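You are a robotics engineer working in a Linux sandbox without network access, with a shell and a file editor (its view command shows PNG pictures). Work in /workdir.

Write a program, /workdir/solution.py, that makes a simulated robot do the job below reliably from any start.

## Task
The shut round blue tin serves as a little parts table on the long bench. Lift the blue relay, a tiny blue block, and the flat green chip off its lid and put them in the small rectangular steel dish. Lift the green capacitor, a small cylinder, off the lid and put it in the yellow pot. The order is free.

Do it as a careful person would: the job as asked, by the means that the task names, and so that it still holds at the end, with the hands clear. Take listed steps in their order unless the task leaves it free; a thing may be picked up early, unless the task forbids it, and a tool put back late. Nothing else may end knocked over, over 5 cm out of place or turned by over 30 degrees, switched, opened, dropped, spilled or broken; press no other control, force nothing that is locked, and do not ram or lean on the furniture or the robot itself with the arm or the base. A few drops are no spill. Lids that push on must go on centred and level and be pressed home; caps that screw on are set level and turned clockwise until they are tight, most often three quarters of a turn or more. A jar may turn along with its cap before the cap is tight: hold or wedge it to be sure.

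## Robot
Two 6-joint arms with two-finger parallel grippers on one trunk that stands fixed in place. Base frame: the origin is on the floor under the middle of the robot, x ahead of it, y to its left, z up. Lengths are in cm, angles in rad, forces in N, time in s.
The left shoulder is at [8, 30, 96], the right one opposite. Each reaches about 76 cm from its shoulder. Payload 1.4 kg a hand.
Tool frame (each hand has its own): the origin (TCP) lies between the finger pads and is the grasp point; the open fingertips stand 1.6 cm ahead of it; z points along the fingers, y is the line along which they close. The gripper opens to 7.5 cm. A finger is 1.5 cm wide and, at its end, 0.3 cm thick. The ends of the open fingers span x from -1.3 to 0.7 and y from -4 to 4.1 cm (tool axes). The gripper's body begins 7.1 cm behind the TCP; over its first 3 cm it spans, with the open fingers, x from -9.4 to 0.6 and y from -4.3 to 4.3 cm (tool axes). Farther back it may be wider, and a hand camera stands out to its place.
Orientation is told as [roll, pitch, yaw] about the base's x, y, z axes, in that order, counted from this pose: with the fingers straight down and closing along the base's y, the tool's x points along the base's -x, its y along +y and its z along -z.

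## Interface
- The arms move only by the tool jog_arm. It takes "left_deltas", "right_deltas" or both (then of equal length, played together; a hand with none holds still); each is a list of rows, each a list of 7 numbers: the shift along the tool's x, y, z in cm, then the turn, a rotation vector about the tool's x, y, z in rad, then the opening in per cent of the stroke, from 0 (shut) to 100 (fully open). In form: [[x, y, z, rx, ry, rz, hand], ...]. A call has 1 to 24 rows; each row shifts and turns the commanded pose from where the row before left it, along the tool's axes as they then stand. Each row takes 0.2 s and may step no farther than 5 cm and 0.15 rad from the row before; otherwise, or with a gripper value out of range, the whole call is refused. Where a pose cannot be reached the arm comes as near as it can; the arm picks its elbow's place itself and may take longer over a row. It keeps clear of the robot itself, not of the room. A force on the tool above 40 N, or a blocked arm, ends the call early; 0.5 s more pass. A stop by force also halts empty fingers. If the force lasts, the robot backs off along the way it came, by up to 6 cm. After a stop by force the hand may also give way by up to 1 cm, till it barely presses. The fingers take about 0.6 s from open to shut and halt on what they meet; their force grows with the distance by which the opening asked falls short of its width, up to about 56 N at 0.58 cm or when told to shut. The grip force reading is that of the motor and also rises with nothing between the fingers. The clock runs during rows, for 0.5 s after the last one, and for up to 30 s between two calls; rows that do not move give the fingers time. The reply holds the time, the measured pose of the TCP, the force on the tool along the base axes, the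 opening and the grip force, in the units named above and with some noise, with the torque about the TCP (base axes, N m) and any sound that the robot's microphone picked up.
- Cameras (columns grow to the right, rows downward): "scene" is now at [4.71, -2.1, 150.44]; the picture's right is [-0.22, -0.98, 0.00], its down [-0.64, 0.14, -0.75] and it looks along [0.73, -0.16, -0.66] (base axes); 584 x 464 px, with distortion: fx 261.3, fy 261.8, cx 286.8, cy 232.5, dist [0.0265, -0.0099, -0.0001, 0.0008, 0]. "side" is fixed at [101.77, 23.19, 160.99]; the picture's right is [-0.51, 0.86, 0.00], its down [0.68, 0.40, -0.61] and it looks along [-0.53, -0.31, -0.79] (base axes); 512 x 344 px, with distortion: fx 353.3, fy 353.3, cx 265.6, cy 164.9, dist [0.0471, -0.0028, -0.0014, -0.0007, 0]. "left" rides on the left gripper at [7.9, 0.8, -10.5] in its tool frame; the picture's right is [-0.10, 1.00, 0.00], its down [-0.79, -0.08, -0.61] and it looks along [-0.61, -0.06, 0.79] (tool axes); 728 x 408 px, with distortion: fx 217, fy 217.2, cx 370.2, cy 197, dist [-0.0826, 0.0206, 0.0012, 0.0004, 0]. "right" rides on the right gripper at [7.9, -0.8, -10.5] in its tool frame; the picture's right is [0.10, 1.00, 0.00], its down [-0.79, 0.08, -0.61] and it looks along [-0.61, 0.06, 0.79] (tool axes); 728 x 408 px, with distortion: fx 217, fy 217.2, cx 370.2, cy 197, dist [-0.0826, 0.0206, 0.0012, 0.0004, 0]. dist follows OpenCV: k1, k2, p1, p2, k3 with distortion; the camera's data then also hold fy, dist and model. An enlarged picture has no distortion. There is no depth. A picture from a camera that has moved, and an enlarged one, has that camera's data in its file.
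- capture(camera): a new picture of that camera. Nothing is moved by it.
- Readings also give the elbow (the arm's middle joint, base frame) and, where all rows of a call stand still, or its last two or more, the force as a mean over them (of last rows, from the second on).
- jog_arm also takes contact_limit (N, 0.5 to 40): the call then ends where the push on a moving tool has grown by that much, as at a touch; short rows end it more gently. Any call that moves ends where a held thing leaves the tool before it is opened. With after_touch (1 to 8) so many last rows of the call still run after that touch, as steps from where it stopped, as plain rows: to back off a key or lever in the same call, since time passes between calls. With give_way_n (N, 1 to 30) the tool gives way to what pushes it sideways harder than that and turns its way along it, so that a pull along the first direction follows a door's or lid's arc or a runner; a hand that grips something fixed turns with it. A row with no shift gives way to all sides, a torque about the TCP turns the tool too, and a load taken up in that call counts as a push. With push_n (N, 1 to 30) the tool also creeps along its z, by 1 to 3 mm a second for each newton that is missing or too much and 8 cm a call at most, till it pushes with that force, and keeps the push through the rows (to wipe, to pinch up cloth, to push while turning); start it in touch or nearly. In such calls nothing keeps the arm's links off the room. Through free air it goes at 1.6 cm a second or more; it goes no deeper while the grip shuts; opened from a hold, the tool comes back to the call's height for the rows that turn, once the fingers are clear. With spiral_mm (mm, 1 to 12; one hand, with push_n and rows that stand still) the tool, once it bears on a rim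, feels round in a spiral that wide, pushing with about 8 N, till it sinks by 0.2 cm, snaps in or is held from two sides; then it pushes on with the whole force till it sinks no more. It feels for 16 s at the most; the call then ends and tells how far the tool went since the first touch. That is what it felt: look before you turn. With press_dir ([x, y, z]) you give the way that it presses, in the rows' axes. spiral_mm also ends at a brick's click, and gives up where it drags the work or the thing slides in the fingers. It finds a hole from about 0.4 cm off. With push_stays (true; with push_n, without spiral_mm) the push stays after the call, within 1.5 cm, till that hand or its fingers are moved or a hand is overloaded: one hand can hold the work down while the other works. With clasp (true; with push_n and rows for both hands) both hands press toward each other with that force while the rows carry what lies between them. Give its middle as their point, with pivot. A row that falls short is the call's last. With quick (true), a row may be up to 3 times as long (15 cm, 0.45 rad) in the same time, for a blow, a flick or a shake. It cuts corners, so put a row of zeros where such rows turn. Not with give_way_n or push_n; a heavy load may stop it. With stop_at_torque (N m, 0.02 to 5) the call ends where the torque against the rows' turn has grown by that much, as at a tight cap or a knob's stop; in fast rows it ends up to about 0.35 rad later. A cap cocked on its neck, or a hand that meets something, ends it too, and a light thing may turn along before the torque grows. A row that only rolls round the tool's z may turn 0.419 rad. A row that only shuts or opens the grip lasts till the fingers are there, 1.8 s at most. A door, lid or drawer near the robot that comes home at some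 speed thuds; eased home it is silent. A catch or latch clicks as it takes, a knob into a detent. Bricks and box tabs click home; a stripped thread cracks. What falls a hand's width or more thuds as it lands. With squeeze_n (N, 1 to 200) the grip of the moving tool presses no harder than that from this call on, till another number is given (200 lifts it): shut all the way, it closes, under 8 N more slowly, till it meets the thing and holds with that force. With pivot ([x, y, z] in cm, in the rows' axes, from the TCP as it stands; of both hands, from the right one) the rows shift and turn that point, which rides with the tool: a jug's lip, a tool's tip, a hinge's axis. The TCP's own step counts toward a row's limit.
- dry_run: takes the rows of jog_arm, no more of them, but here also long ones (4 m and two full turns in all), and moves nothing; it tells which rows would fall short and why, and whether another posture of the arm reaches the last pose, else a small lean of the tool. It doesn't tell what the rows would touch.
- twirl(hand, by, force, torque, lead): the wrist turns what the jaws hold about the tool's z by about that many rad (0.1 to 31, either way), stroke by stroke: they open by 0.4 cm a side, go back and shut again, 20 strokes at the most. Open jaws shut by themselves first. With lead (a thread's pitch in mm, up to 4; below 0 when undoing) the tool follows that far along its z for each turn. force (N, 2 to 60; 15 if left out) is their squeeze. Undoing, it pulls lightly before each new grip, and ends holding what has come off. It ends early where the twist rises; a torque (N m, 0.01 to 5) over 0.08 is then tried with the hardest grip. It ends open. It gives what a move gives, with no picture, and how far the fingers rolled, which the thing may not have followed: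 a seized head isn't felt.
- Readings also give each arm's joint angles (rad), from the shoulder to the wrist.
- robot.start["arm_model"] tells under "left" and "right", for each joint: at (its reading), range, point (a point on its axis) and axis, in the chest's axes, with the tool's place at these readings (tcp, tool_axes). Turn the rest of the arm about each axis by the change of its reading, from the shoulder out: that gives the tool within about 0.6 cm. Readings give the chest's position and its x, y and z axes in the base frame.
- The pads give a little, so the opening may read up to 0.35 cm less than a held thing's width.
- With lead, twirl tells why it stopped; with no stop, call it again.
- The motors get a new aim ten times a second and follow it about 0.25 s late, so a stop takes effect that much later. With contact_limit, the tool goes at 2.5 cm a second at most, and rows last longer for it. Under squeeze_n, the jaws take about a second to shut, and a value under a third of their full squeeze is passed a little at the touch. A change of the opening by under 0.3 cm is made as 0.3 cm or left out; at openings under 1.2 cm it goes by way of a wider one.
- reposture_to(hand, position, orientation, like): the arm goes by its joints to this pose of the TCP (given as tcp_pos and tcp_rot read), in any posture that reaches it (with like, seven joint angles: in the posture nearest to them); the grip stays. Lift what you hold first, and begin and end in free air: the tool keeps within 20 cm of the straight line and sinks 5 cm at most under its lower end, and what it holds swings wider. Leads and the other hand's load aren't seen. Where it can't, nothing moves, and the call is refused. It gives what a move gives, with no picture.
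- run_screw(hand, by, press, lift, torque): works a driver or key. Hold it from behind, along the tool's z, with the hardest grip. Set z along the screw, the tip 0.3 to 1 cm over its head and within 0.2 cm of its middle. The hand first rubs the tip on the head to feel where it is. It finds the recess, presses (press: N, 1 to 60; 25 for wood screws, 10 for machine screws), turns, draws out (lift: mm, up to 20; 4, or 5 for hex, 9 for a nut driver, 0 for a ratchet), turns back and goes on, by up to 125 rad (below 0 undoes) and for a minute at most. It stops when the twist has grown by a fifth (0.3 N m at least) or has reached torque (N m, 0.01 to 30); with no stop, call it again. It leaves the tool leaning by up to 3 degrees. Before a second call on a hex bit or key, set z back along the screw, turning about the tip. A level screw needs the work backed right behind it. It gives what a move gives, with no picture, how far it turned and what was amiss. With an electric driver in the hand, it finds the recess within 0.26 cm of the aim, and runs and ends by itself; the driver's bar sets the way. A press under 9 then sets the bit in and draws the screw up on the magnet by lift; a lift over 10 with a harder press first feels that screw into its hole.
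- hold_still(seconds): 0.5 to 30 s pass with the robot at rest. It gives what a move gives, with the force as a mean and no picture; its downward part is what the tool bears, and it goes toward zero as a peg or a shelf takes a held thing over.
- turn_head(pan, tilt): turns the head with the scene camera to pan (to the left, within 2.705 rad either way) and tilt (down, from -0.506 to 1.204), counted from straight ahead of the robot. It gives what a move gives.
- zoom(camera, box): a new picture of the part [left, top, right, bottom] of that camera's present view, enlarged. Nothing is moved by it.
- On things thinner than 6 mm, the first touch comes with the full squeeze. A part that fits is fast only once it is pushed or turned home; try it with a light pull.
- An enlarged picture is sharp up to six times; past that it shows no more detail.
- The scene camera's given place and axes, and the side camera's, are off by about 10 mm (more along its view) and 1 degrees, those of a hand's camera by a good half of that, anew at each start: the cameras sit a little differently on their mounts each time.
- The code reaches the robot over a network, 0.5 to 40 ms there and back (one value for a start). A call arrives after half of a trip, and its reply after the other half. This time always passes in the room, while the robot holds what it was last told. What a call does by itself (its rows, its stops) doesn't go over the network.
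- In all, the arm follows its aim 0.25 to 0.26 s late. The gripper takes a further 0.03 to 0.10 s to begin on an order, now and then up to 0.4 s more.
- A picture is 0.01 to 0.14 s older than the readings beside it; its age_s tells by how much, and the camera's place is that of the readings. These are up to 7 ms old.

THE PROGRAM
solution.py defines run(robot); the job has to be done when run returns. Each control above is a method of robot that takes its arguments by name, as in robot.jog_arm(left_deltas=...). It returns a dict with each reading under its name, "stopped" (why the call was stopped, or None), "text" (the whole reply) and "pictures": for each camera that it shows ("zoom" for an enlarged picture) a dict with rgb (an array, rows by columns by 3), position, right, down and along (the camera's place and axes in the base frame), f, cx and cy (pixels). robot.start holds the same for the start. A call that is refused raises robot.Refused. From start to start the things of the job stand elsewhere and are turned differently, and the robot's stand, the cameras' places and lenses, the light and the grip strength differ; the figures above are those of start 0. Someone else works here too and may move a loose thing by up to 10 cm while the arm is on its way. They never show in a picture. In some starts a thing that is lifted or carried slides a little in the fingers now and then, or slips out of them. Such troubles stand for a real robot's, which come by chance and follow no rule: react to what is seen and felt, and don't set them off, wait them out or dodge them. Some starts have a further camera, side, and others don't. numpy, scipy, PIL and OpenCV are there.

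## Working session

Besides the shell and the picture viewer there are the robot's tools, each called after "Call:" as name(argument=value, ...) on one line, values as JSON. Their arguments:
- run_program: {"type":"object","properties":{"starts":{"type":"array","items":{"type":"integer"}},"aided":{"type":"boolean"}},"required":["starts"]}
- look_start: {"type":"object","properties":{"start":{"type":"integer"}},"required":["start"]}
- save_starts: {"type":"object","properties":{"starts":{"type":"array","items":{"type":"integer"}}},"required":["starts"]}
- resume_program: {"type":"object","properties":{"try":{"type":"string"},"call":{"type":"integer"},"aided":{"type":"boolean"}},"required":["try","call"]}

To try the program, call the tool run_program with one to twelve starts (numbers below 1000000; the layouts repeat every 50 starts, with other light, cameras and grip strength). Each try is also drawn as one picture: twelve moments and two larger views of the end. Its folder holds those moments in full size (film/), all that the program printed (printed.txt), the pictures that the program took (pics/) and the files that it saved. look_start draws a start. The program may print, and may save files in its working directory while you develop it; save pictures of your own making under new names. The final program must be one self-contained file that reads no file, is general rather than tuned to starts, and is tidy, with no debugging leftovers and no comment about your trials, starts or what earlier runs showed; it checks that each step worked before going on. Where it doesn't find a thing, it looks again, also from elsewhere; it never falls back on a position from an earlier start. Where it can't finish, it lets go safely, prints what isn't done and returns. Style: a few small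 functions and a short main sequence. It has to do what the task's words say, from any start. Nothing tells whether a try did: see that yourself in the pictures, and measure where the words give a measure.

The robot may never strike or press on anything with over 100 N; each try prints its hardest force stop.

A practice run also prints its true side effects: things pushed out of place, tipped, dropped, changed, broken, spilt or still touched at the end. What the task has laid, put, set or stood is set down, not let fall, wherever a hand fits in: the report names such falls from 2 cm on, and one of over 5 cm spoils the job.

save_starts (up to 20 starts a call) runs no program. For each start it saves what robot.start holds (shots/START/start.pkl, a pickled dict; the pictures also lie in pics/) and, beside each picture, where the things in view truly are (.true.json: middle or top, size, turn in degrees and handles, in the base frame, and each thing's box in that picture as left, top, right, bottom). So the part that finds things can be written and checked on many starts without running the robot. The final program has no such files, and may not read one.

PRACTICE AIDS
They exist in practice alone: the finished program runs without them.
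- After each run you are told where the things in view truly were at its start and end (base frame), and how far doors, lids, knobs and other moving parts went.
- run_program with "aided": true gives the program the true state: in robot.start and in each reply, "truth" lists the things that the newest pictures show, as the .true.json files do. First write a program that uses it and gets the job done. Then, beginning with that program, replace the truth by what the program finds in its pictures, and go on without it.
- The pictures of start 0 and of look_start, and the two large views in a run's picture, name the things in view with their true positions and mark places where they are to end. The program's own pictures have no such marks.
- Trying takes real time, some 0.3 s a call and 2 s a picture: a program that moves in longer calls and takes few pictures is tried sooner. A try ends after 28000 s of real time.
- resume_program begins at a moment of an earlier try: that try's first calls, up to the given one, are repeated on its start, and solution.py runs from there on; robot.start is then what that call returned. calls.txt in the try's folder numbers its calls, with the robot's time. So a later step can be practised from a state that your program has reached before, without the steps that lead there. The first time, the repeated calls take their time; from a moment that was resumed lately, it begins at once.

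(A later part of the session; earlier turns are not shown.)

Call:
run_program(starts=[3,4,5,7,14,15,16,17,18,19,20,21], aided=true)

```text
start 3: the program ran to its end; ended at 143 s after 147 calls; force stops 0; side effects: none; picture: runs/012_start3/film.png
truly, at the start (base frame, cm): bulged capacitor middle [50.9, -8.9, 88.2], turned 180.0 degrees; yellow pot middle [71.9, -25.1, 83.0], turned -152.0 degrees; relay middle [48.7, -1.0, 87.8], turned -180.0 degrees; screw dish middle [61.6, 20.3, 78.9], turned 23.0 degrees; memory chip middle [55.0, 2.8, 87.3], turned -180.0 degrees; lid middle [55.0, -4.0, 86.8], turned -180.0 degrees; biscuit tin middle [55.0, -4.0, 82.2], turned -180.0 degrees; power board middle [74.0, -53.0, 81.3], turned -87.0 degrees
truly, at the end (base frame, cm): bulged capacitor middle [73.2, -24.0, 79.2], turned -149.0 degrees; yellow pot middle [72.0, -25.0, 83.0], turned -152.0 degrees; relay middle [63.1, 21.1, 79.3], turned -162.0 degrees; screw dish middle [61.7, 20.3, 78.9], turned 23.0 degrees; memory chip middle [59.7, 19.8, 78.7], turned -164.0 degrees; lid middle [55.0, -4.0, 86.8], turned 179.0 degrees; biscuit tin middle [55.0, -4.0, 82.2], turned -180.0 degrees
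#147 All three parts are in place.
#147 cpu 13 s

start 4: the program ran to its end; ended at 140 s after 146 calls; force stops 0; side effects: none; picture: runs/012_start4/film.png
truly, at the start (base frame, cm): bulged capacitor middle [50.9, -8.9, 88.2], turned 180.0 degrees; yellow pot middle [74.3, -22.7, 83.0], turned -107.0 degrees; relay middle [48.7, -1.0, 87.8], turned -180.0 degrees; screw dish middle [68.3, 19.4, 78.9], turned 90.0 degrees; memory chip middle [55.0, 2.8, 87.3], turned -180.0 degrees; lid middle [55.0, -4.0, 86.8], turned -180.0 degrees; biscuit tin middle [55.0, -4.0, 82.2], turned -180.0 degrees; power board middle [74.0, -53.0, 81.3], turned -87.0 degrees
truly, at the end (base frame, cm): bulged capacitor middle [74.4, -23.3, 79.2], turned -84.0 degrees; yellow pot middle [74.2, -22.5, 83.0], turned -107.0 degrees; relay middle [68.3, 21.4, 79.3], turned -170.0 degrees; screw dish middle [68.4, 19.4, 78.9], turned 90.0 degrees; memory chip middle [68.9, 17.7, 78.7], turned -180.0 degrees; lid middle [55.0, -4.0, 86.8], turned 180.0 degrees; biscuit tin middle [55.0, -4.0, 82.2], turned 180.0 degrees
#146 All three parts are in place.
#146 cpu 12 s

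start 5: the program ran to its end; ended at 137 s after 146 calls; force stops 0; side effects: none; picture: runs/012_start5/film.png
truly, at the start (base frame, cm): bulged capacitor middle [50.9, -3.9, 88.2], turned 180.0 degrees; yellow pot middle [72.3, -13.1, 83.0], turned 150.0 degrees; relay middle [48.7, 4.0, 87.8], turned -180.0 degrees; screw dish middle [60.9, 22.6, 78.9], turned 29.0 degrees; memory chip middle [55.0, 7.8, 87.3], turned -180.0 degrees; lid middle [55.0, 1.0, 86.8], turned -180.0 degrees; biscuit tin middle [55.0, 1.0, 82.2], turned -180.0 degrees; power board middle [74.0, -48.0, 81.3], turned -87.0 degrees; timing board middle [63.0, -66.0, 80.6], turned -85.0 degrees
truly, at the end (base frame, cm): bulged capacitor middle [72.3, -13.8, 79.2], turned -48.0 degrees; yellow pot middle [72.4, -12.9, 83.0], turned 150.0 degrees; relay middle [62.7, 23.7, 79.3], turned -150.0 degrees; screw dish middle [61.0, 22.6, 78.9], turned 29.0 degrees; memory chip middle [59.9, 21.7, 78.7], turned -179.0 degrees; lid middle [55.0, 1.0, 86.8], turned 180.0 degrees
#146 All three parts are in place.
#146 cpu 14 s

start 7: the program ran to its end; ended at 142 s after 146 calls; force stops 0; side effects: none; picture: runs/012_start7/film.png
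truly, at the start (base frame, cm): bulged capacitor middle [45.9, -3.9, 88.2], turned 180.0 degrees; yellow pot middle [60.2, -24.3, 83.0], turned -120.0 degrees; relay middle [43.7, 4.0, 87.8], turned -180.0 degrees; screw dish middle [52.8, 17.3, 78.9], turned 177.0 degrees; memory chip middle [50.0, 7.8, 87.3], turned -180.0 degrees; lid middle [50.0, 1.0, 86.8], turned -180.0 degrees; biscuit tin middle [50.0, 1.0, 82.2], turned -180.0 degrees; power board middle [69.0, -48.0, 81.3], turned -87.0 degrees; timing board middle [58.0, -66.0, 80.6], turned -85.0 degrees
truly, at the end (base frame, cm): bulged capacitor middle [59.4, -24.6, 79.8], turned -145.0 degrees; yellow pot middle [60.7, -24.3, 83.0], turned -120.0 degrees; relay middle [55.2, 17.2, 79.3], turned 178.0 degrees; screw dish middle [52.8, 17.4, 78.9], turned 176.0 degrees; memory chip middle [50.6, 17.5, 78.7], turned 178.0 degrees; lid middle [50.0, 1.0, 86.8], turned -180.0 degrees; biscuit tin middle [50.0, 1.0, 82.2], turned -180.0 degrees; power board middle [69.0, -48.0, 81.3], turned -87.0 degrees
#146 All three parts are in place.
#146 cpu 15 s

start 14: the program ran to its end; ended at 137 s after 145 calls; force stops 0; side effects: none; picture: runs/012_start14/film.png
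truly, at the start (base frame, cm): bulged capacitor middle [50.9, -3.9, 88.2], turned 180.0 degrees; yellow pot middle [64.3, -19.7, 83.0], turned 163.0 degrees; relay middle [48.7, 4.0, 87.8], turned -180.0 degrees; screw dish middle [61.2, 23.1, 78.9], turned -150.0 degrees; memory chip middle [55.0, 7.8, 87.3], turned -180.0 degrees; lid middle [55.0, 1.0, 86.8], turned -180.0 degrees; biscuit tin middle [55.0, 1.0, 82.2], turned -180.0 degrees; power board middle [74.0, -48.0, 81.3], turned -87.0 degrees; timing board middle [63.0, -66.0, 80.6], turned -85.0 degrees
truly, at the end (base frame, cm): bulged capacitor middle [64.4, -18.7, 79.2], turned -127.0 degrees; yellow pot middle [64.8, -19.7, 83.0], turned 164.0 degrees; relay middle [62.9, 24.2, 79.3], turned -161.0 degrees; screw dish middle [61.2, 23.1, 78.9], turned -150.0 degrees; memory chip middle [60.0, 22.3, 78.7], turned -179.0 degrees; lid middle [55.0, 1.0, 86.8], turned 180.0 degrees
#145 All three parts are in place.
#145 cpu 14 s

start 15: the program ran to its end; ended at 136 s after 140 calls; force stops 0; side effects: none; picture: runs/012_start15/film.png
truly, at the start (base frame, cm): bulged capacitor middle [50.9, -3.9, 88.2], turned 180.0 degrees; yellow pot middle [49.7, -16.4, 83.0], turned -101.0 degrees; relay middle [48.7, 4.0, 87.8], turned -180.0 degrees; screw dish middle [50.8, 23.6, 78.9], turned -99.0 degrees; memory chip middle [55.0, 7.8, 87.3], turned -180.0 degrees; lid middle [55.0, 1.0, 86.8], turned -180.0 degrees; biscuit tin middle [55.0, 1.0, 82.2], turned -180.0 degrees; power board middle [74.0, -48.0, 81.3], turned -87.0 degrees; timing board middle [63.0, -66.0, 80.6], turned -85.0 degrees
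truly, at the end (base frame, cm): bulged capacitor middle [49.7, -17.7, 79.2], turned -86.0 degrees; yellow pot middle [49.5, -16.3, 83.0], turned -101.0 degrees; relay middle [51.2, 25.9, 79.3], turned -180.0 degrees; screw dish middle [51.1, 23.6, 78.9], turned -99.0 degrees; memory chip middle [51.1, 22.1, 78.7], turned 171.0 degrees; lid middle [55.0, 1.0, 86.8], turned 180.0 degrees
#140 All three parts are in place.
#140 cpu 15 s

start 16: the program ran to its end; ended at 135 s after 144 calls; force stops 0; side effects: none; picture: runs/012_start16/film.png
truly, at the start (base frame, cm): bulged capacitor middle [50.9, -3.9, 88.2], turned 180.0 degrees; yellow pot middle [50.3, -22.4, 83.0], turned -27.0 degrees; relay middle [48.7, 4.0, 87.8], turned -180.0 degrees; screw dish middle [49.1, 20.5, 78.9], turned -1.0 degrees; memory chip middle [55.0, 7.8, 87.3], turned -180.0 degrees; lid middle [55.0, 1.0, 86.8], turned -180.0 degrees; biscuit tin middle [55.0, 1.0, 82.2], turned -180.0 degrees; power board middle [74.0, -48.0, 81.3], turned -87.0 degrees; timing board middle [63.0, -66.0, 80.6], turned -85.0 degrees
truly, at the end (base frame, cm): bulged capacitor middle [49.6, -22.2, 79.2], turned 170.0 degrees; yellow pot middle [50.3, -22.4, 83.0], turned -27.0 degrees; relay middle [51.2, 20.6, 79.3], turned 179.0 degrees; screw dish middle [49.3, 20.5, 78.9], turned -1.0 degrees; memory chip middle [47.5, 20.5, 78.7], turned 179.0 degrees; lid middle [55.0, 1.0, 86.8], turned 180.0 degrees
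#144 All three parts are in place.
#144 cpu 16 s

start 17: the program ran to its end; ended at 132 s after 143 calls; force stops 0; side effects: none; picture: runs/012_start17/film.png
truly, at the start (base frame, cm): bulged capacitor middle [50.9, -8.9, 88.2], turned 180.0 degrees; yellow pot middle [71.0, -24.4, 83.0], turned 68.0 degrees; relay middle [48.7, -1.0, 87.8], turned -180.0 degrees; screw dish middle [52.9, 14.4, 78.9], turned 58.0 degrees; memory chip middle [55.0, 2.8, 87.3], turned -180.0 degrees; lid middle [55.0, -4.0, 86.8], turned -180.0 degrees; biscuit tin middle [55.0, -4.0, 82.2], turned -180.0 degrees; power board middle [74.0, -53.0, 81.3], turned -87.0 degrees
truly, at the end (base frame, cm): bulged capacitor middle [71.6, -25.5, 79.2], turned 132.0 degrees; yellow pot middle [71.4, -24.4, 83.0], turned 69.0 degrees; relay middle [54.3, 15.8, 79.3], turned -139.0 degrees; screw dish middle [52.9, 14.4, 78.9], turned 58.0 degrees; memory chip middle [52.0, 12.9, 78.7], turned -177.0 degrees; lid middle [55.1, -4.0, 86.8], turned 180.0 degrees; biscuit tin middle [55.1, -4.0, 82.2], turned 180.0 degrees
#143 All three parts are in place.
#143 cpu 16 s

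start 18: the program ran to its end; ended at 149 s after 161 calls; force stops 0; side effects: none; picture: runs/012_start18/film.png
truly, at the start (base frame, cm): bulged capacitor middle [50.9, -3.9, 88.2], turned 180.0 degrees; yellow pot middle [74.2, -23.6, 83.0], turned -153.0 degrees; relay middle [48.7, 4.0, 87.8], turned -180.0 degrees; screw dish middle [64.9, 23.0, 78.9], turned -102.0 degrees; memory chip middle [55.0, 7.8, 87.3], turned -180.0 degrees; lid middle [55.0, 1.0, 86.8], turned -180.0 degrees; biscuit tin middle [55.0, 1.0, 82.2], turned -180.0 degrees; power board middle [74.0, -48.0, 81.3], turned -87.0 degrees; timing board middle [63.0, -66.0, 80.6], turned -85.0 degrees
truly, at the end (base frame, cm): bulged capacitor middle [73.7, -23.8, 79.2], turned -149.0 degrees; yellow pot middle [74.2, -24.1, 83.0], turned -154.0 degrees; relay middle [65.5, 25.2, 79.3], turned 176.0 degrees; screw dish middle [65.1, 23.0, 78.9], turned -102.0 degrees; memory chip middle [64.7, 21.4, 78.7], turned 167.0 degrees; lid middle [55.0, 1.0, 86.8], turned 180.0 degrees
#161 All three parts are in place.
#161 cpu 15 s

start 19: the program ran to its end; ended at 139 s after 146 calls; force stops 0; side effects: none; picture: runs/012_start19/film.png
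truly, at the start (base frame, cm): bulged capacitor middle [50.9, -3.9, 88.2], turned 180.0 degrees; yellow pot middle [73.3, -24.4, 83.0], turned 163.0 degrees; relay middle [48.7, 4.0, 87.8], turned -180.0 degrees; screw dish middle [63.2, 23.3, 78.9], turned -70.0 degrees; memory chip middle [55.0, 7.8, 87.3], turned -180.0 degrees; lid middle [55.0, 1.0, 86.8], turned -180.0 degrees; biscuit tin middle [55.0, 1.0, 82.2], turned -180.0 degrees; power board middle [74.0, -48.0, 81.3], turned -87.0 degrees; timing board middle [63.0, -66.0, 80.6], turned -85.0 degrees
truly, at the end (base frame, cm): bulged capacitor middle [74.4, -24.3, 79.2], turned -100.0 degrees; yellow pot middle [73.5, -24.3, 83.0], turned 162.0 degrees; relay middle [61.0, 25.3, 79.3], turned -154.0 degrees; screw dish middle [63.4, 23.3, 78.9], turned -70.0 degrees; memory chip middle [64.1, 21.9, 78.7], turned -173.0 degrees; lid middle [55.0, 1.0, 86.8], turned 180.0 degrees
#146 All three parts are in place.
#146 cpu 13 s

start 20: the program ran to its end; ended at 135 s after 143 calls; force stops 0; side effects: none; picture: runs/012_start20/film.png
truly, at the start (base frame, cm): bulged capacitor middle [50.9, -3.9, 88.2], turned 180.0 degrees; yellow pot middle [63.8, -17.8, 83.0], turned -49.0 degrees; relay middle [48.7, 4.0, 87.8], turned -180.0 degrees; screw dish middle [57.9, 22.7, 78.9], turned -106.0 degrees; memory chip middle [55.0, 7.8, 87.3], turned -180.0 degrees; lid middle [55.0, 1.0, 86.8], turned -180.0 degrees; biscuit tin middle [55.0, 1.0, 82.2], turned -180.0 degrees; power board middle [74.0, -48.0, 81.3], turned -87.0 degrees; timing board middle [63.0, -66.0, 80.6], turned -85.0 degrees
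truly, at the end (base frame, cm): bulged capacitor middle [63.2, -18.8, 79.2], turned 76.0 degrees; yellow pot middle [64.1, -17.8, 83.0], turned -49.0 degrees; relay middle [58.2, 24.9, 79.3], turned 168.0 degrees; screw dish middle [57.9, 22.7, 78.9], turned -106.0 degrees; memory chip middle [57.5, 21.3, 78.7], turned 167.0 degrees; lid middle [55.0, 1.0, 86.8], turned 180.0 degrees
#143 All three parts are in place.
#143 cpu 15 s

start 21: the program ran to its end; ended at 135 s after 146 calls; force stops 0; side effects: none; picture: runs/012_start21/film.png
truly, at the start (base frame, cm): bulged capacitor middle [45.9, -3.9, 88.2], turned 180.0 degrees; yellow pot middle [62.7, -17.1, 83.0], turned -84.0 degrees; relay middle [43.7, 4.0, 87.8], turned -180.0 degrees; screw dish middle [62.5, 20.2, 78.9], turned 73.0 degrees; memory chip middle [50.0, 7.8, 87.3], turned -180.0 degrees; lid middle [50.0, 1.0, 86.8], turned -180.0 degrees; biscuit tin middle [50.0, 1.0, 82.2], turned -180.0 degrees; power board middle [69.0, -48.0, 81.3], turned -87.0 degrees; timing board middle [58.0, -66.0, 80.6], turned -85.0 degrees
truly, at the end (base frame, cm): bulged capacitor middle [61.3, -17.3, 79.8], turned 8.0 degrees; yellow pot middle [62.9, -17.1, 83.0], turned -83.0 degrees; relay middle [61.8, 18.2, 79.3], turned 159.0 degrees; screw dish middle [62.7, 20.2, 78.9], turned 73.0 degrees; memory chip middle [63.2, 21.8, 78.7], turned 169.0 degrees; lid middle [50.0, 1.0, 86.8], turned 180.0 degrees; biscuit tin middle [50.0, 1.0, 82.2], turned 180.0 degrees; power board middle [69.0, -48.0, 81.3], turned -87.0 degrees
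#146 All three parts are in place.
#146 cpu 15 s
```

```bash
cd /workdir && for r in runs/012_start*; do echo "== $r"; grep -E "TRUTH|MOVED|!!|>>>|NOT FOUND" $r/log.txt | grep -v "cpu\|All three" | cut -c1-170; done | head -150
```

```text
== runs/012_start14
      TRUTH #37 memory chip [55.0, 7.8, 87.3] -> [51.1, 22.2, 94.0] yaw -180.0 tilt 1
      TRUTH #40 memory chip [51.1, 22.2, 94.0] -> [59.7, 22.1, 84.2] yaw -180.0 tilt 2
      TRUTH #50 memory chip [59.7, 22.1, 84.2] -> [59.9, 22.3, 78.7] yaw -179.0 tilt 0
      TRUTH #78 relay [48.7, 4.0, 87.8] -> [51.5, 19.5, 94.5] yaw -160.0 tilt 19
      TRUTH #82 relay [51.5, 19.5, 94.5] -> [62.9, 23.8, 84.5] yaw -160.0 tilt 25
      TRUTH #92 relay [62.9, 23.8, 84.5] -> [63.1, 24.1, 79.3] yaw -161.0 tilt 0
      TRUTH #124 bulged capacitor [50.9, -3.9, 88.2] -> [58.2, -20.2, 94.5] yaw -171.0 tilt 13
      seek pot #126:0.97 foot [ 63.34 -18.66  79.53] dz 0.11 yaw 0 h 10 MOVED 0.8
      TRUTH #127 bulged capacitor [58.2, -20.2, 94.5] -> [65.0, -19.6, 93.4] yaw -171.0 tilt 15
      TRUTH #136 bulged capacitor [65.0, -19.6, 93.4] -> [64.4, -18.7, 79.2] yaw -127.0 tilt 90
      TRUTH #136 yellow pot [64.3, -19.7, 83.0] -> [64.8, -19.7, 83.0] yaw 164.0 tilt 0
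      seek capacitor #145:0.00 NOT FOUND
== runs/012_start15
      TRUTH #35 memory chip [55.0, 7.8, 87.3] -> [42.9, 22.8, 94.3] yaw 171.0 tilt 5
      seek dish #37:1.00 foot [51.37 21.63 76.32] dz -0.00 yaw 80 h 1.8 MOVED 0.9
      TRUTH #38 memory chip [42.9, 22.8, 94.3] -> [50.5, 21.9, 83.9] yaw 171.0 tilt 5
      TRUTH #49 memory chip [50.5, 21.9, 83.9] -> [51.0, 22.1, 78.7] yaw 171.0 tilt 0
      seek dish #54:0.96 foot [50.87 21.05 76.25] dz -0.08 yaw 81 h 1.8 MOVED 0.8
      seek chip #56:0.89 foot [50.46 19.4  77.31] dz 0.99 yaw -10 h 0.9 MOVED 0.9
      TRUTH #77 relay [48.7, 4.0, 87.8] -> [42.9, 25.0, 94.9] yaw -179.0 tilt 6
      seek dish #79:1.00 foot [51.53 21.64 76.29] dz -0.04 yaw 80 h 1.8 MOVED 0.9
      seek chip #80:0.82 foot [51.78 20.12 76.4 ] dz 0.08 yaw -10 h 0.9 MOVED 1.8
      TRUTH #81 relay [42.9, 25.0, 94.9] -> [51.0, 25.7, 84.4] yaw -179.0 tilt 7
      TRUTH #91 screw dish [50.8, 23.6, 78.9] -> [51.1, 23.6, 78.9] yaw -99.0 tilt 0
      TRUTH #93 relay [51.0, 25.7, 84.4] -> [51.2, 25.9, 79.3] yaw -180.0 tilt 0
      seek dish #98:0.96 foot [50.95 21.06 76.25] dz -0.08 yaw 81 h 1.8 MOVED 0.9
      seek chip #100:0.89 foot [51.06 19.61 76.55] dz 0.22 yaw -10 h 0.9 MOVED 0.9
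      seek relay #101:0.85 foot [51.54 23.37 76.32] dz -0.01 yaw 3 h 1.95 MOVED 0.8
      TRUTH #120 bulged capacitor [50.9, -3.9, 88.2] -> [46.7, -15.9, 95.1] yaw 179.0 tilt 4
      TRUTH #131 bulged capacitor [46.7, -15.9, 95.1] -> [49.7, -17.7, 79.2] yaw -86.0 tilt 90
      seek capacitor #140:0.00 NOT FOUND
== runs/012_start16
      TRUTH #39 memory chip [55.0, 7.8, 87.3] -> [43.9, 20.2, 94.3] yaw 179.0 tilt 6
      TRUTH #42 memory chip [43.9, 20.2, 94.3] -> [46.8, 20.6, 84.1] yaw 179.0 tilt 5
      TRUTH #53 memory chip [46.8, 20.6, 84.1] -> [47.5, 20.5, 78.7] yaw 179.0 tilt 0
      TRUTH #81 relay [48.7, 4.0, 87.8] -> [44.5, 20.4, 94.8] yaw 179.0 tilt 2
      seek chip #84:0.83 foot [47.55 20.5  77.79] dz 0.05 yaw -0 h 0.9 MOVED 0.9
      TRUTH #85 relay [44.5, 20.4, 94.8] -> [51.0, 20.6, 84.7] yaw 179.0 tilt 4
      TRUTH #97 relay [51.0, 20.6, 84.7] -> [51.2, 20.6, 79.3] yaw 179.0 tilt 0
      seek relay #105:0.92 foot [51.72 20.67 77.73] dz 0.01 yaw 1 h 1.95 MOVED 0.9
      TRUTH #124 bulged capacitor [50.9, -3.9, 88.2] -> [47.5, -22.4, 95.3] yaw -178.0 tilt 2
      TRUTH #135 bulged capacitor [47.5, -22.4, 95.3] -> [49.8, -22.6, 79.3] yaw 174.0 tilt 85
      TRUTH #136 bulged capacitor [49.8, -22.6, 79.3] -> [49.6, -22.2, 79.2] yaw 170.0 tilt 90
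      seek capacitor #144:0.00 NOT FOUND
== runs/012_start17
      TRUTH #39 memory chip [55.0, 2.8, 87.3] -> [47.2, 12.8, 94.1] yaw -178.0 tilt 16
      TRUTH #42 memory chip [47.2, 12.8, 94.1] -> [51.9, 12.5, 84.4] yaw -178.0 tilt 16
      TRUTH #52 memory chip [51.9, 12.5, 84.4] -> [52.0, 12.9, 78.7] yaw -177.0 tilt 0
      seek chip #59:0.73 foot [52.3  13.17 76.15] dz 0.07 yaw 2 h 0.9 MOVED 1.0
      TRUTH #83 relay [48.7, -1.0, 87.8] -> [47.4, 8.9, 93.2] yaw -140.0 tilt 10
      TRUTH #87 relay [47.4, 8.9, 93.2] -> [54.6, 14.9, 83.9] yaw -138.0 tilt 10
      TRUTH #97 relay [54.6, 14.9, 83.9] -> [54.7, 15.5, 79.3] yaw -138.0 tilt 0
      TRUTH #98 relay [54.7, 15.5, 79.3] -> [54.3, 15.8, 79.3] yaw -139.0 tilt 0
      TRUTH #125 bulged capacitor [50.9, -8.9, 88.2] -> [63.9, -23.6, 94.8] yaw -176.0 tilt 25
      seek pot #127:0.85 foot [ 70.63 -25.42  76.56] dz 0.48 yaw 0 h 10 MOVED 1.2
      TRUTH #128 bulged capacitor [63.9, -23.6, 94.8] -> [70.3, -25.0, 92.2] yaw -176.0 tilt 26
      TRUTH #134 bulged capacitor [70.3, -25.0, 92.2] -> [71.5, -25.4, 79.2] yaw 132.0 tilt 90
      TRUTH #134 yellow pot [71.0, -24.4, 83.0] -> [71.4, -24.4, 83.0] yaw 69.0 tilt 0
      seek pot #140:0.96 foot [ 71.46 -24.42  76.07] dz -0.01 yaw 0 h 10 MOVED 1.4
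      seek capacitor #143:0.00 NOT FOUND
== runs/012_start18
      seek chip #18:0.95 foot [56.23  6.66 90.2 ] dz 0.03 yaw -5 h 0.9 MOVED 1.1
      seek relay #19:0.96 foot [49.81  3.5  90.23] dz 0.05 yaw -4 h 1.95 MOVED 0.9
      TRUTH #40 memory chip [55.0, 7.8, 87.3] -> [50.1, 26.3, 94.0] yaw 166.0 tilt 4
      seek dish #42:0.99 foot [67.55 20.87 81.49] dz -0.01 yaw 72 h 1.8 MOVED 2.5
      TRUTH #43 memory chip [50.1, 26.3, 94.0] -> [64.0, 20.1, 84.5] yaw 166.0 tilt 7
      seek dish #45:0.99 foot [68.31 22.37 81.34] dz -0.16 yaw 72 h 1.8 MOVED 1.7
      seek dish #48:0.99 foot [67.33 21.34 81.56] dz 0.05 yaw 72 h 1.8 MOVED 1.4
      TRUTH #49 memory chip [64.0, 20.1, 84.5] -> [64.4, 21.4, 82.9] yaw 166.0 tilt 8
      TRUTH #50 memory chip [64.4, 21.4, 82.9] -> [64.5, 21.5, 81.9] yaw 166.0 tilt 8
      TRUTH #51 memory chip [64.5, 21.5, 81.9] -> [64.6, 21.4, 80.7] yaw 166.0 tilt 8
      TRUTH #52 memory chip [64.6, 21.4, 80.7] -> [64.6, 21.4, 79.6] yaw 166.0 tilt 8
      TRUTH #53 memory chip [64.6, 21.4, 79.6] -> [64.4, 21.5, 79.0] yaw 166.0 tilt 8
      TRUTH #57 memory chip [64.4, 21.5, 79.0] -> [64.6, 21.4, 78.7] yaw 167.0 tilt 0
      seek dish #63:0.97 foot [65.24 21.46 81.46] dz -0.03 yaw 78 h 1.8 MOVED 2.1
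      seek chip #65:0.76 foot [65.09 20.   81.55] dz 0.05 yaw 167 h 0.9 MOVED 1.9
      seek relay #66:0.81 foot [49.2   2.94 90.15] dz -0.01 yaw 7 h 1.95 MOVED 1.0
      seek capacitor #67:0.75 foot [51.41 -5.01 90.11] dz -0.10 yaw 0 h 2.8 MOVED 1.1
      seek relay #70:0.88 foot [50.24  3.4  90.22] dz 0.02 yaw -7 h 1.95 MOVED 1.1
      TRUTH #90 relay [48.7, 4.0, 87.8] -> [51.4, 27.6, 94.7] yaw 176.0 tilt 14
      seek dish #92:0.99 foot [67.79 20.72 81.42] dz -0.08 yaw 72 h 1.8 MOVED 2.7
      seek chip #93:0.84 foot [67.57 19.11 81.54] dz 0.05 yaw 161 h 0.9 MOVED 2.6
      TRUTH #94 relay [51.4, 27.6, 94.7] -> [64.6, 24.0, 85.4] yaw 176.0 tilt 23
      TRUTH #98 relay [64.6, 24.0, 85.4] -> [65.0, 24.6, 84.7] yaw 175.0 tilt 24
      TRUTH #102 relay [65.0, 24.6, 84.7] -> [65.2, 25.2, 83.5] yaw 176.0 tilt 24
      TRUTH #103 relay [65.2, 25.2, 83.5] -> [65.3, 25.2, 82.4] yaw 176.0 tilt 24
      TRUTH #104 relay [65.3, 25.2, 82.4] -> [65.1, 25.3, 81.0] yaw 176.0 tilt 24
      TRUTH #105 relay [65.1, 25.3, 81.0] -> [65.1, 25.2, 80.0] yaw 176.0 tilt 24
      TRUTH #106 relay [65.1, 25.2, 80.0] -> [65.2, 25.2, 79.7] yaw 176.0 tilt 24
      TRUTH #109 relay [65.2, 25.2, 79.7] -> [65.5, 25.2, 79.3] yaw 176.0 tilt 0
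      seek dish #115:0.98 foot [65.47 21.51 81.33] dz -0.17 yaw 78 h 1.8 MOVED 2.3
      seek chip #117:0.77 foot [65.2  20.02 81.54] dz 0.05 yaw 167 h 0.9 MOVED 2.1
      seek relay #118:0.91 foot [66.23 23.78 81.52] dz 0.02 yaw -0 h 1.95 MOVED 2.2
      seek capacitor #119:0.80 foot [51.41 -4.98 90.11] dz -0.09 yaw 0 h 2.8 MOVED 0.8
      TRUTH #123 bulged capacitor [50.9, -3.9, 88.2] -> [48.4, 2.2, 88.2] yaw 150.0 tilt 4
      seek capacitor #125:0.75 foot [49.13  1.06 90.16] dz -0.03 yaw -0 h 2.8 MOVED 6.4
      TRUTH #141 bulged capacitor [48.4, 2.2, 88.2] -> [64.1, -23.3, 95.7] yaw 142.0 tilt 36
      TRUTH #144 bulged capacitor [64.1, -23.3, 95.7] -> [74.4, -23.7, 93.6] yaw 142.0 tilt 36
      TRUTH #147 bulged capacitor [74.4, -23.7, 93.6] -> [74.0, -23.9, 91.5] yaw 142.0 tilt 35
      TRUTH #151 bulged capacitor [74.0, -23.9, 91.5] -> [73.7, -23.8, 79.2] yaw -149.0 tilt 90
      TRUTH #151 yellow pot [74.2, -23.6, 83.0] -> [74.2, -24.1, 83.0] yaw -154.0 tilt 0
      seek capacitor #161:0.00 NOT FOUND
== runs/012_start19
      TRUTH #21 memory chip [55.0, 7.8, 87.3] -> [52.5, 6.1, 87.3] yaw -178.0 tilt 4
      seek chip #23:0.96 foot [53.99  6.6  89.26] dz 0.05 yaw 5 h 0.9 MOVED 2.9
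      TRUTH #40 memory chip [52.5, 6.1, 87.3] -> [52.8, 6.0, 87.4] yaw -167.0 tilt 2
      TRUTH #41 memory chip [52.8, 6.0, 87.4] -> [53.5, 19.5, 93.9] yaw -172.0 tilt 8
      seek dish #43:0.97 foot [63.84 24.11 80.27] dz -0.19 yaw 113 h 1.8 MOVED 1.2
      TRUTH #44 memory chip [53.5, 19.5, 93.9] -> [63.4, 22.0, 84.6] yaw -173.0 tilt 10
      TRUTH #55 memory chip [63.4, 22.0, 84.6] -> [64.0, 21.9, 78.7] yaw -172.0 tilt 0
      seek dish #61:0.98 foot [65.21 23.86 80.27] dz -0.20 yaw 110 h 1.8 MOVED 1.3
      seek chip #63:0.78 foot [65.5  22.3  81.11] dz 0.64 yaw 7 h 0.9 MOVED 1.4
      TRUTH #84 relay [48.7, 4.0, 87.8] -> [52.7, 21.3, 94.4] yaw -162.0 tilt 10
      seek dish #86:0.99 foot [64.05 24.14 80.2 ] dz -0.26 yaw 112 h 1.8 MOVED 1.2
      seek chip #87:0.74 foot [64.92 22.79 80.43] dz -0.04 yaw 10 h 0.9 MOVED 1.0
      TRUTH #88 relay [52.7, 21.3, 94.4] -> [60.8, 24.8, 84.6] yaw -152.0 tilt 16
      TRUTH #99 relay [60.8, 24.8, 84.6] -> [61.4, 25.0, 79.3] yaw -151.0 tilt 0
      TRUTH #100 relay [61.4, 25.0, 79.3] -> [61.0, 25.3, 79.3] yaw -154.0 tilt 0
      seek relay #107:0.74 foot [63.24 26.02 80.44] dz -0.02 yaw 26 h 1.95 MOVED 1.2
      TRUTH #126 bulged capacitor [50.9, -3.9, 88.2] -> [62.8, -24.3, 96.1] yaw -179.0 tilt 27
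      TRUTH #129 bulged capacitor [62.8, -24.3, 96.1] -> [73.4, -24.4, 93.4] yaw -179.0 tilt 27
      TRUTH #136 bulged capacitor [73.4, -24.4, 93.4] -> [74.4, -24.3, 79.2] yaw -100.0 tilt 90
   !! call 136 ['heard: thud']
      seek capacitor #146:0.00 NOT FOUND
== runs/012_start20
      TRUTH #26 relay [48.7, 4.0, 87.8] -> [48.0, 1.1, 87.8] yaw -175.0 tilt 4
      seek relay #29:0.91 foot [47.9   0.26 86.41] dz -0.07 yaw 5 h 1.95 MOVED 3.1
      TRUTH #40 memory chip [55.0, 7.8, 87.3] -> [51.5, 21.3, 93.8] yaw 167.0 tilt 6
      seek dish #42:0.99 foot [56.49 22.44 77.65] dz -0.15 yaw 76 h 1.8 MOVED 1.0
      TRUTH #43 memory chip [51.5, 21.3, 93.8] -> [57.3, 21.1, 84.3] yaw 167.0 tilt 5
      TRUTH #53 memory chip [57.3, 21.1, 84.3] -> [57.5, 21.3, 78.7] yaw 167.0 tilt 0
      seek dish #58:0.98 foot [57.47 21.92 77.57] dz -0.24 yaw 73 h 1.8 MOVED 1.1
      seek chip #60:0.88 foot [56.6  20.33 78.51] dz 0.70 yaw 167 h 0.9 MOVED 1.1
      TRUTH #81 relay [48.0, 1.1, 87.8] -> [50.3, 25.6, 94.3] yaw 168.0 tilt 3
      seek dish #83:0.99 foot [56.67 22.44 77.59] dz -0.22 yaw 76 h 1.8 MOVED 1.0
      seek chip #84:0.86 foot [56.39 20.96 77.85] dz 0.04 yaw -11 h 0.9 MOVED 0.9
      TRUTH #85 relay [50.3, 25.6, 94.3] -> [58.2, 25.3, 84.8] yaw 168.0 tilt 4
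      TRUTH #96 relay [58.2, 25.3, 84.8] -> [58.2, 24.9, 79.3] yaw 168.0 tilt 0
      seek dish #101:0.98 foot [57.47 21.93 77.57] dz -0.23 yaw 73 h 1.8 MOVED 0.9
      seek chip #103:0.83 foot [57.02 20.48 77.97] dz 0.17 yaw 166 h 0.9 MOVED 0.8
      seek relay #104:0.90 foot [58.04 24.1  77.82] dz 0.02 yaw -9 h 1.95 MOVED 1.2
      TRUTH #124 bulged capacitor [50.9, -3.9, 88.2] -> [58.1, -18.0, 94.4] yaw -177.0 tilt 8
      TRUTH #127 bulged capacitor [58.1, -18.0, 94.4] -> [63.6, -17.8, 93.0] yaw -177.0 tilt 10
      TRUTH #134 bulged capacitor [63.6, -17.8, 93.0] -> [63.5, -18.9, 79.3] yaw 76.0 tilt 95
      TRUTH #134 yellow pot [63.8, -17.8, 83.0] -> [64.1, -17.8, 83.0] yaw -49.0 tilt 0
   !! call 134 ['heard: thud']
      TRUTH #135 bulged capacitor [63.5, -18.9, 79.3] -> [63.2, -18.8, 79.2] yaw 76.0 tilt 90
      seek capacitor #143:0.00 NOT FOUND
== runs/012_start21
```

```bash
cd /workdir && cut -c1-200 runs/012_start18/log.txt
```

```text
calibrated left [-0.66 -0.64  0.55] calls 2
calibrated right [-0.08  0.05  0.93] calls 2
#6 MAP
      seek dish #10:0.59 #11:0.98 foot [65.11 21.46 81.47] dz -0.03 yaw 78 h 1.8
      seek pot #12:0.94 foot [ 75.36 -25.04  81.58] dz 0.08 yaw -0 h 10
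      seek chip #13:0.91 foot [55.17  6.61 90.24] dz 0.06 yaw 1 h 0.9
      seek relay #14:0.80 foot [49.2   2.81 90.09] dz -0.07 yaw 1 h 1.95
      seek capacitor #15:0.77 foot [51.41 -5.01 90.12] dz -0.09 yaw 0 h 2.8
      tin [55.59 -0.23 81.5 ]
 home_in left chip
      plan [54.88  6.6  90.24] head 1 tilt 34 open 4.2 room 1.00 slack 4.7 (0.0s)
   #17 level 0.83 tip [ 50.44   4.84 102.59] lag [-0.27 -0.05  0.19] shift [ 0.72 -1.65  4.9 ] tw [-4.39 -5.03] gap 4.19
      seek chip #18:0.95 foot [56.23  6.66 90.2 ] dz 0.03 yaw -5 h 0.9 MOVED 1.1
      seek relay #19:0.96 foot [49.81  3.5  90.23] dz 0.05 yaw -4 h 1.95 MOVED 0.9
      seek capacitor #20:0.87 foot [51.01 -4.56 90.38] dz 0.16 yaw -0 h 2.8
      plan [55.94  6.69 90.2 ] head -5 tilt 34 open 4.2 room 1.00 slack 4.5 (0.0s)
   #22 level 0.92 tip [56.05  5.86 93.76] lag [-0.01 -0.21  1.03] shift [ 0.84 -2.27  4.71] tw [-3.52 -4.8 ] gap 4.19
      seek chip #23:0.95 foot [56.25  6.65 90.21] dz 0.04 yaw -5 h 0.9
      seek relay #24:0.93 foot [49.92  3.4  90.17] dz -0.01 yaw -5 h 1.95
      seek capacitor #25:0.90 foot [50.92 -4.35 90.56] dz 0.34 yaw 0 h 2.8
      plan [55.96  6.68 90.21] head -5 tilt 34 open 4.2 room 1.00 slack 5.0 (0.0s)
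   #27 level 0.87 tip [55.91  6.83 91.4 ] lag [-0.24 -0.12 -0.37] shift [ 1.02 -2.21  4.57] tw [-3.31 -4.73] gap 4.19
      seek chip #28:0.94 foot [56.47  6.64 90.13] dz -0.04 yaw -5 h 0.9
      seek relay #29:0.89 foot [50.07  3.39 90.2 ] dz 0.00 yaw -5 h 1.95
      seek capacitor #30:0.81 foot [50.92 -4.17 90.62] dz 0.39 yaw -0 h 2.8
      plan [56.19  6.67 90.13] head -5 tilt 34 open 4.2 room 1.00 slack 5.0 (0.0s)
   #31 grip 4.20 -> gap 4.19 force 0.1 tip moved [-0.02  0.01 -0.05]
      lower #36: 1.23/0.61 0.34/0.75 0.26/1.17 0.21/1.62 0.26/0.55 end [ 0.2  -0.1   0.26] Fmax 4.6
   #37 level 0.87 tip [56.49  6.61 90.44] lag [ 0.35 -0.34  0.55] shift [ 1.11 -2.17  4.61] tw [-3.83 -4.45] gap 4.19
      seek chip #38:0.92 foot [56.63  6.69 90.02] dz -0.15 yaw -5 h 0.9
   #39 grip 0.00 -> gap 2.14 force 12.6 tip moved [-0.03  0.01 -0.02]
 home_in left dish
      plan [64.66 19.95 82.35] head -20 tilt 42 open 2.9 room 1.16 slack 6.4 (0.2s)
      TRUTH #40 memory chip [55.0, 7.8, 87.3] -> [50.1, 26.3, 94.0] yaw 166.0 tilt 4
   #41 level 0.90 tip [53.14 25.77 97.2 ] lag [-0.12 -0.27 -0.37] shift [ 2.53 -0.75  4.68] tw [-1.97 -3.97] gap 2.14
      seek dish #42:0.99 foot [67.55 20.87 81.49] dz -0.01 yaw 72 h 1.8 MOVED 2.5
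      plan [66.95 19.4  82.38] head -20 tilt 42 open 2.9 room 1.05 slack 5.6 (0.1s)
      TRUTH #43 memory chip [50.1, 26.3, 94.0] -> [64.0, 20.1, 84.5] yaw 166.0 tilt 7
   #44 level 0.53 tip [67.   19.58 87.63] lag [0.05 0.18 0.83] shift [ 2.53 -0.75  4.68] tw [-1.97 -3.97] gap 2.14
      seek dish #45:0.99 foot [68.31 22.37 81.34] dz -0.16 yaw 72 h 1.8 MOVED 1.7
      plan [67.7  20.89 82.3 ] head -20 tilt 46 open 2.9 room 1.05 slack 6.7 (0.1s)
   #47 level 0.70 tip [66.87 19.49 87.76] lag [ 0.05 -0.15  0.71] shift [ 1.65 -2.    5.04] tw [-2.16 -2.35] gap 2.14
      seek dish #48:0.99 foot [67.33 21.34 81.56] dz 0.05 yaw 72 h 1.8 MOVED 1.4
      plan [66.73 19.86 82.44] head -20 tilt 42 open 2.9 room 1.06 slack 5.8 (0.2s)
      TRUTH #49 memory chip [64.0, 20.1, 84.5] -> [64.4, 21.4, 82.9] yaw 166.0 tilt 8
      TRUTH #50 memory chip [64.4, 21.4, 82.9] -> [64.5, 21.5, 81.9] yaw 166.0 tilt 8
      TRUTH #51 memory chip [64.5, 21.5, 81.9] -> [64.6, 21.4, 80.7] yaw 166.0 tilt 8
      TRUTH #52 memory chip [64.6, 21.4, 80.7] -> [64.6, 21.4, 79.6] yaw 166.0 tilt 8
      TRUTH #53 memory chip [64.6, 21.4, 79.6] -> [64.4, 21.5, 79.0] yaw 166.0 tilt 8
      lower #56: 3.94/0.53 2.92/0.71 1.81/0.80 0.68/0.87 0.06/0.75 -0.04/1.16 -0.14/1.55 -0.12/0.52 end [ 0.3   0.01 -0.12] Fmax 2.8
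      TRUTH #57 memory chip [64.4, 21.5, 79.0] -> [64.6, 21.4, 78.7] yaw 167.0 tilt 0
   #57 grip 2.94 -> gap 2.94 force 0.0 tip moved [-0.17  0.01 -0.11]
#59 MAP
      seek dish #63:0.97 foot [65.24 21.46 81.46] dz -0.03 yaw 78 h 1.8 MOVED 2.1
      seek pot #64:0.95 foot [ 75.29 -25.02  81.65] dz 0.15 yaw -0 h 10
      seek chip #65:0.76 foot [65.09 20.   81.55] dz 0.05 yaw 167 h 0.9 MOVED 1.9
      seek relay #66:0.81 foot [49.2   2.94 90.15] dz -0.01 yaw 7 h 1.95 MOVED 1.0
      seek capacitor #67:0.75 foot [51.41 -5.01 90.11] dz -0.10 yaw 0 h 2.8 MOVED 1.1
      tin [55.6  -0.25 81.5 ]
 home_in left relay
      plan [48.67  2.88 90.15] head 7 tilt 22 open 3.5 room 1.00 slack 5.5 (0.0s)
   #69 level 0.95 tip [44.99  3.37 97.42] lag [-0.23  0.27  0.29] shift [ 1.15 -1.43  4.67] tw [-3.03 -4.66] gap 3.52
      seek relay #70:0.88 foot [50.24  3.4  90.22] dz 0.02 yaw -7 h 1.95 MOVED 1.1
      seek capacitor #71:0.86 foot [51.24 -4.64 90.4 ] dz 0.18 yaw 0 h 2.8
      plan [49.78  3.45 90.22] head -7 tilt 26 open 3.5 room 1.00 slack 5.2 (0.0s)
   #73 level 0.97 tip [49.05  3.02 94.3 ] lag [-0.24  0.01  0.78] shift [ 0.65 -1.87  4.53] tw [-3.13 -5.03] gap 3.52
      seek relay #74:0.86 foot [49.94  3.44 90.27] dz 0.09 yaw 176 h 1.95
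      seek capacitor #75:0.93 foot [50.95 -4.5  90.49] dz 0.28 yaw -0 h 2.8
      plan [49.49  3.48 90.27] head -4 tilt 26 open 3.5 room 1.00 slack 4.9 (0.0s)
   #77 level 0.96 tip [49.43  3.5  93.16] lag [-0.34  0.01  0.32] shift [ 0.69 -1.85  4.43] tw [-3.03 -5.21] gap 3.52
      seek relay #78:0.86 foot [49.89  3.52 90.26] dz 0.09 yaw -1 h 1.95
      seek capacitor #79:0.88 foot [50.87 -4.46 90.49] dz 0.28 yaw -0 h 2.8
      plan [49.44  3.53 90.26] head -1 tilt 26 open 3.5 room 1.00 slack 4.8 (0.0s)
   #80 grip 3.55 -> gap 3.52 force 0.1 tip moved [0.   0.02 0.01]
      lower #86: 2.08/0.70 0.77/0.59 0.26/0.65 0.23/1.12 0.20/1.59 0.25/0.55 end [-0.01  0.03  0.25] Fmax 8.0
   #87 level 0.91 tip [49.45  3.54 90.55] lag [-0.15 -0.15  0.55] shift [ 0.71 -1.88  4.46] tw [-3.25 -4.95] gap 3.52
      seek relay #88:0.82 foot [49.92  3.36 90.3 ] dz 0.12 yaw -8 h 1.95
   #89 grip 0.00 -> gap 1.57 force 13.7 tip moved [0.08 0.09 0.03]
 home_in left dish
      plan [64.45 23.89 82.2 ] head -10 tilt 38 open 2.4 room 0.83 slack 5.0 (0.2s)
      TRUTH #90 relay [48.7, 4.0, 87.8] -> [51.4, 27.6, 94.7] yaw 176.0 tilt 14
   #91 level 0.89 tip [54.71 26.83 97.19] lag [-0.12  0.05 -0.27] shift [ 2.84 -1.07  4.43] tw [-1.98 -5.02] gap 1.57
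      seek dish #92:0.99 foot [67.79 20.72 81.42] dz -0.08 yaw 72 h 1.8 MOVED 2.7
      seek chip #93:0.84 foot [67.57 19.11 81.54] dz 0.05 yaw 161 h 0.9 MOVED 2.6
      plan [68.3  22.85 82.28] head -10 tilt 46 open 2.4 room 0.85 slack 6.6 (0.1s)
      TRUTH #94 relay [51.4, 27.6, 94.7] -> [64.6, 24.0, 85.4] yaw 176.0 tilt 23
   #95 level 0.67 tip [67.59 21.98 88.1 ] lag [-0.06  0.26  0.89] shift [ 2.19 -2.19  4.87] tw [-2.93 -3.9 ] gap 1.57
      seek dish #96:0.99 foot [67.7  20.93 81.36] dz -0.14 yaw 72 h 1.8
      seek chip #97:0.97 foot [67.32 19.37 81.57] dz 0.08 yaw 161 h 0.9
      plan [68.21 23.06 82.21] head -10 tilt 46 open 2.4 room 0.85 slack 6.6 (0.1s)
      TRUTH #98 relay [64.6, 24.0, 85.4] -> [65.0, 24.6, 84.7] yaw 175.0 tilt 24
   #99 level 0.50 tip [68.1  22.81 87.37] lag [-0.11 -0.25  0.66] shift [ 2.19 -2.19  4.87] tw [-2.93 -3.9 ] gap 1.57
      seek dish #100:0.99 foot [67.74 21.25 81.35] dz -0.15 yaw 72 h 1.8
      seek chip #101:0.97 foot [67.3  19.72 81.61] dz 0.12 yaw 161 h 0.9
      plan [68.24 23.38 82.21] head -10 tilt 46 open 2.4 room 0.86 slack 6.6 (0.1s)
      TRUTH #102 relay [65.0, 24.6, 84.7] -> [65.2, 25.2, 83.5] yaw 176.0 tilt 24
      TRUTH #103 relay [65.2, 25.2, 83.5] -> [65.3, 25.2, 82.4] yaw 176.0 tilt 24
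      TRUTH #104 relay [65.3, 25.2, 82.4] -> [65.1, 25.3, 81.0] yaw 176.0 tilt 24
      TRUTH #105 relay [65.1, 25.3, 81.0] -> [65.1, 25.2, 80.0] yaw 176.0 tilt 24
      TRUTH #106 relay [65.1, 25.2, 80.0] -> [65.2, 25.2, 79.7] yaw 176.0 tilt 24
      lower #108: 3.95/0.66 2.85/0.76 1.42/0.53 0.48/0.79 0.12/0.92 0.12/1.43 0.15/0.52 end [ 0.33 -0.03  0.15] Fmax 2.8
      TRUTH #109 relay [65.2, 25.2, 79.7] -> [65.5, 25.2, 79.3] yaw 176.0 tilt 0
   #109 grip 2.37 -> gap 2.37 force 0.1 tip moved [-0.11 -0.01 -0.09]
#111 MAP
      seek dish #115:0.98 foot [65.47 21.51 81.33] dz -0.17 yaw 78 h 1.8 MOVED 2.3
      seek pot #116:0.95 foot [ 75.24 -25.    81.7 ] dz 0.21 yaw -0 h 10
      seek chip #117:0.77 foot [65.2  20.02 81.54] dz 0.05 yaw 167 h 0.9 MOVED 2.1
      seek relay #118:0.91 foot [66.23 23.78 81.52] dz 0.02 yaw -0 h 1.95 MOVED 2.2
      seek capacitor #119:0.80 foot [51.41 -4.98 90.11] dz -0.09 yaw 0 h 2.8 MOVED 0.8
      tin [55.61 -0.24 81.49]
 home_in right capacitor
      plan [51.04 -4.98 90.11] head 0 tilt 30 open 3.5 room 1.00 slack 5.4 (0.1s)
   #121 level 0.92 tip [ 46.65  -6.66 100.61] lag [-0.19 -0.19  0.2 ] shift [ 0.07 -1.48  2.92] tw [-1.31 -0.09] gap 3.49
      seek capacitor #122:0.93 foot [51.43 -4.93 90.06] dz -0.15 yaw -0 h 2.8
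      plan [51.06 -4.93 90.06] head -0 tilt 30 open 3.5 room 1.00 slack 6.0 (0.1s)
      TRUTH #123 bulged capacitor [50.9, -3.9, 88.2] -> [48.4, 2.2, 88.2] yaw 150.0 tilt 4
   #124 level 0.95 tip [51.02 -4.86 95.21] lag [-0.12 -0.02  0.7 ] shift [ 0.15 -1.4   3.06] tw [-1.56  0.81] gap 3.49
      seek capacitor #125:0.75 foot [49.13  1.06 90.16] dz -0.03 yaw -0 h 2.8 MOVED 6.4
      plan [48.76  1.06 90.16] head -0 tilt 30 open 3.5 room 1.00 slack 4.6 (0.1s)
   #127 level 0.95 tip [48.91  0.75 94.85] lag [-0.12 -0.07  0.39] shift [ 0.42 -1.64  3.06] tw [-1.73  1.03] gap 3.49
      seek capacitor #128:0.96 foot [49.15  1.02 90.22] dz 0.03 yaw 0 h 2.8
      plan [48.78  1.02 90.22] head 0 tilt 30 open 3.5 room 1.00 slack 4.8 (0.1s)
   #129 grip 3.50 -> gap 3.49 force 0.1 tip moved [ 0.   -0.    0.01]
      lower #137: 3.53/0.49 2.17/0.33 0.74/0.10 0.42/0.32 0.14/0.54 0.11/1.02 0.07/1.47 0.15/0.58 end [ 0.04 -0.11  0.15] Fmax 6.0
   #138 level 0.89 tip [48.73  1.01 90.38] lag [ 0.06 -0.11  0.58] shift [ 0.33 -1.53  3.07] tw [-1.69  1.08] gap 3.49
      seek capacitor #139:0.82 foot [49.25  1.05 90.24] dz 0.04 yaw -0 h 2.8
   #140 grip 0.00 -> gap 1.47 force 13.2 tip moved [-0.03  0.02 -0.01]
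 home_in right pot
      plan [ 75.44 -25.01  91.94] head 0 tilt 62 open 2.3 room 1.27 slack 3.9 (0.0s)
      TRUTH #141 bulged capacitor [48.4, 2.2, 88.2] -> [64.1, -23.3, 95.7] yaw 142.0 tilt 36
   #142 level 0.28 tip [ 65.13 -24.87  98.03] lag [0.14 0.13 0.54] shift [ 0.33 -1.53  3.07] tw [-1.69  1.08] gap 1.47
      seek pot #143:0.99 foot [ 75.08 -25.39  81.55] dz 0.06 yaw 0 h 10
      plan [ 75.28 -25.4   91.8 ] head 0 tilt 62 open 2.3 room 1.27 slack 4.1 (0.0s)
      TRUTH #144 bulged capacitor [64.1, -23.3, 95.7] -> [74.4, -23.7, 93.6] yaw 142.0 tilt 36
   #145 level 0.00 tip [ 75.42 -25.28  96.09] lag [0.14 0.12 1.03] shift [ 0.33 -1.53  3.07] tw [-1.69  1.08] gap 1.47
      seek pot #146:0.99 foot [ 74.95 -25.33  81.68] dz 0.19 yaw -0 h 10
      plan [ 75.15 -25.34  91.92] head 0 tilt 62 open 2.3 room 1.27 slack 4.2 (0.0s)
      TRUTH #147 bulged capacitor [74.4, -23.7, 93.6] -> [74.0, -23.9, 91.5] yaw 142.0 tilt 35
      lower #150: 2.04/0.11 1.83/1.10 0.43/0.89 -0.09/0.87 end [-0.01 -0.04 -0.09] Fmax 2.2
      TRUTH #151 bulged capacitor [74.0, -23.9, 91.5] -> [73.7, -23.8, 79.2] yaw -149.0 tilt 90
      TRUTH #151 yellow pot [74.2, -23.6, 83.0] -> [74.2, -24.1, 83.0] yaw -154.0 tilt 0
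   #151 grip 2.27 -> gap 2.27 force 0.0 tip moved [ 0.01 -0.01 -0.04]
#153 MAP
      seek dish #157:0.98 foot [65.47 21.51 81.31] dz -0.18 yaw 78 h 1.8
      seek pot #158:0.95 foot [ 75.19 -25.51  81.74] dz 0.25 yaw -0 h 10
      seek chip #159:0.78 foot [65.19 20.   81.59] dz 0.10 yaw 167 h 0.9
      seek relay #160:0.91 foot [66.25 23.78 81.51] dz 0.03 yaw -0 h 1.95
      seek capacitor #161:0.00 NOT FOUND
      tin [55.62 -0.23 81.49]
>>> All three parts are in place.
>>> cpu 15 s
```

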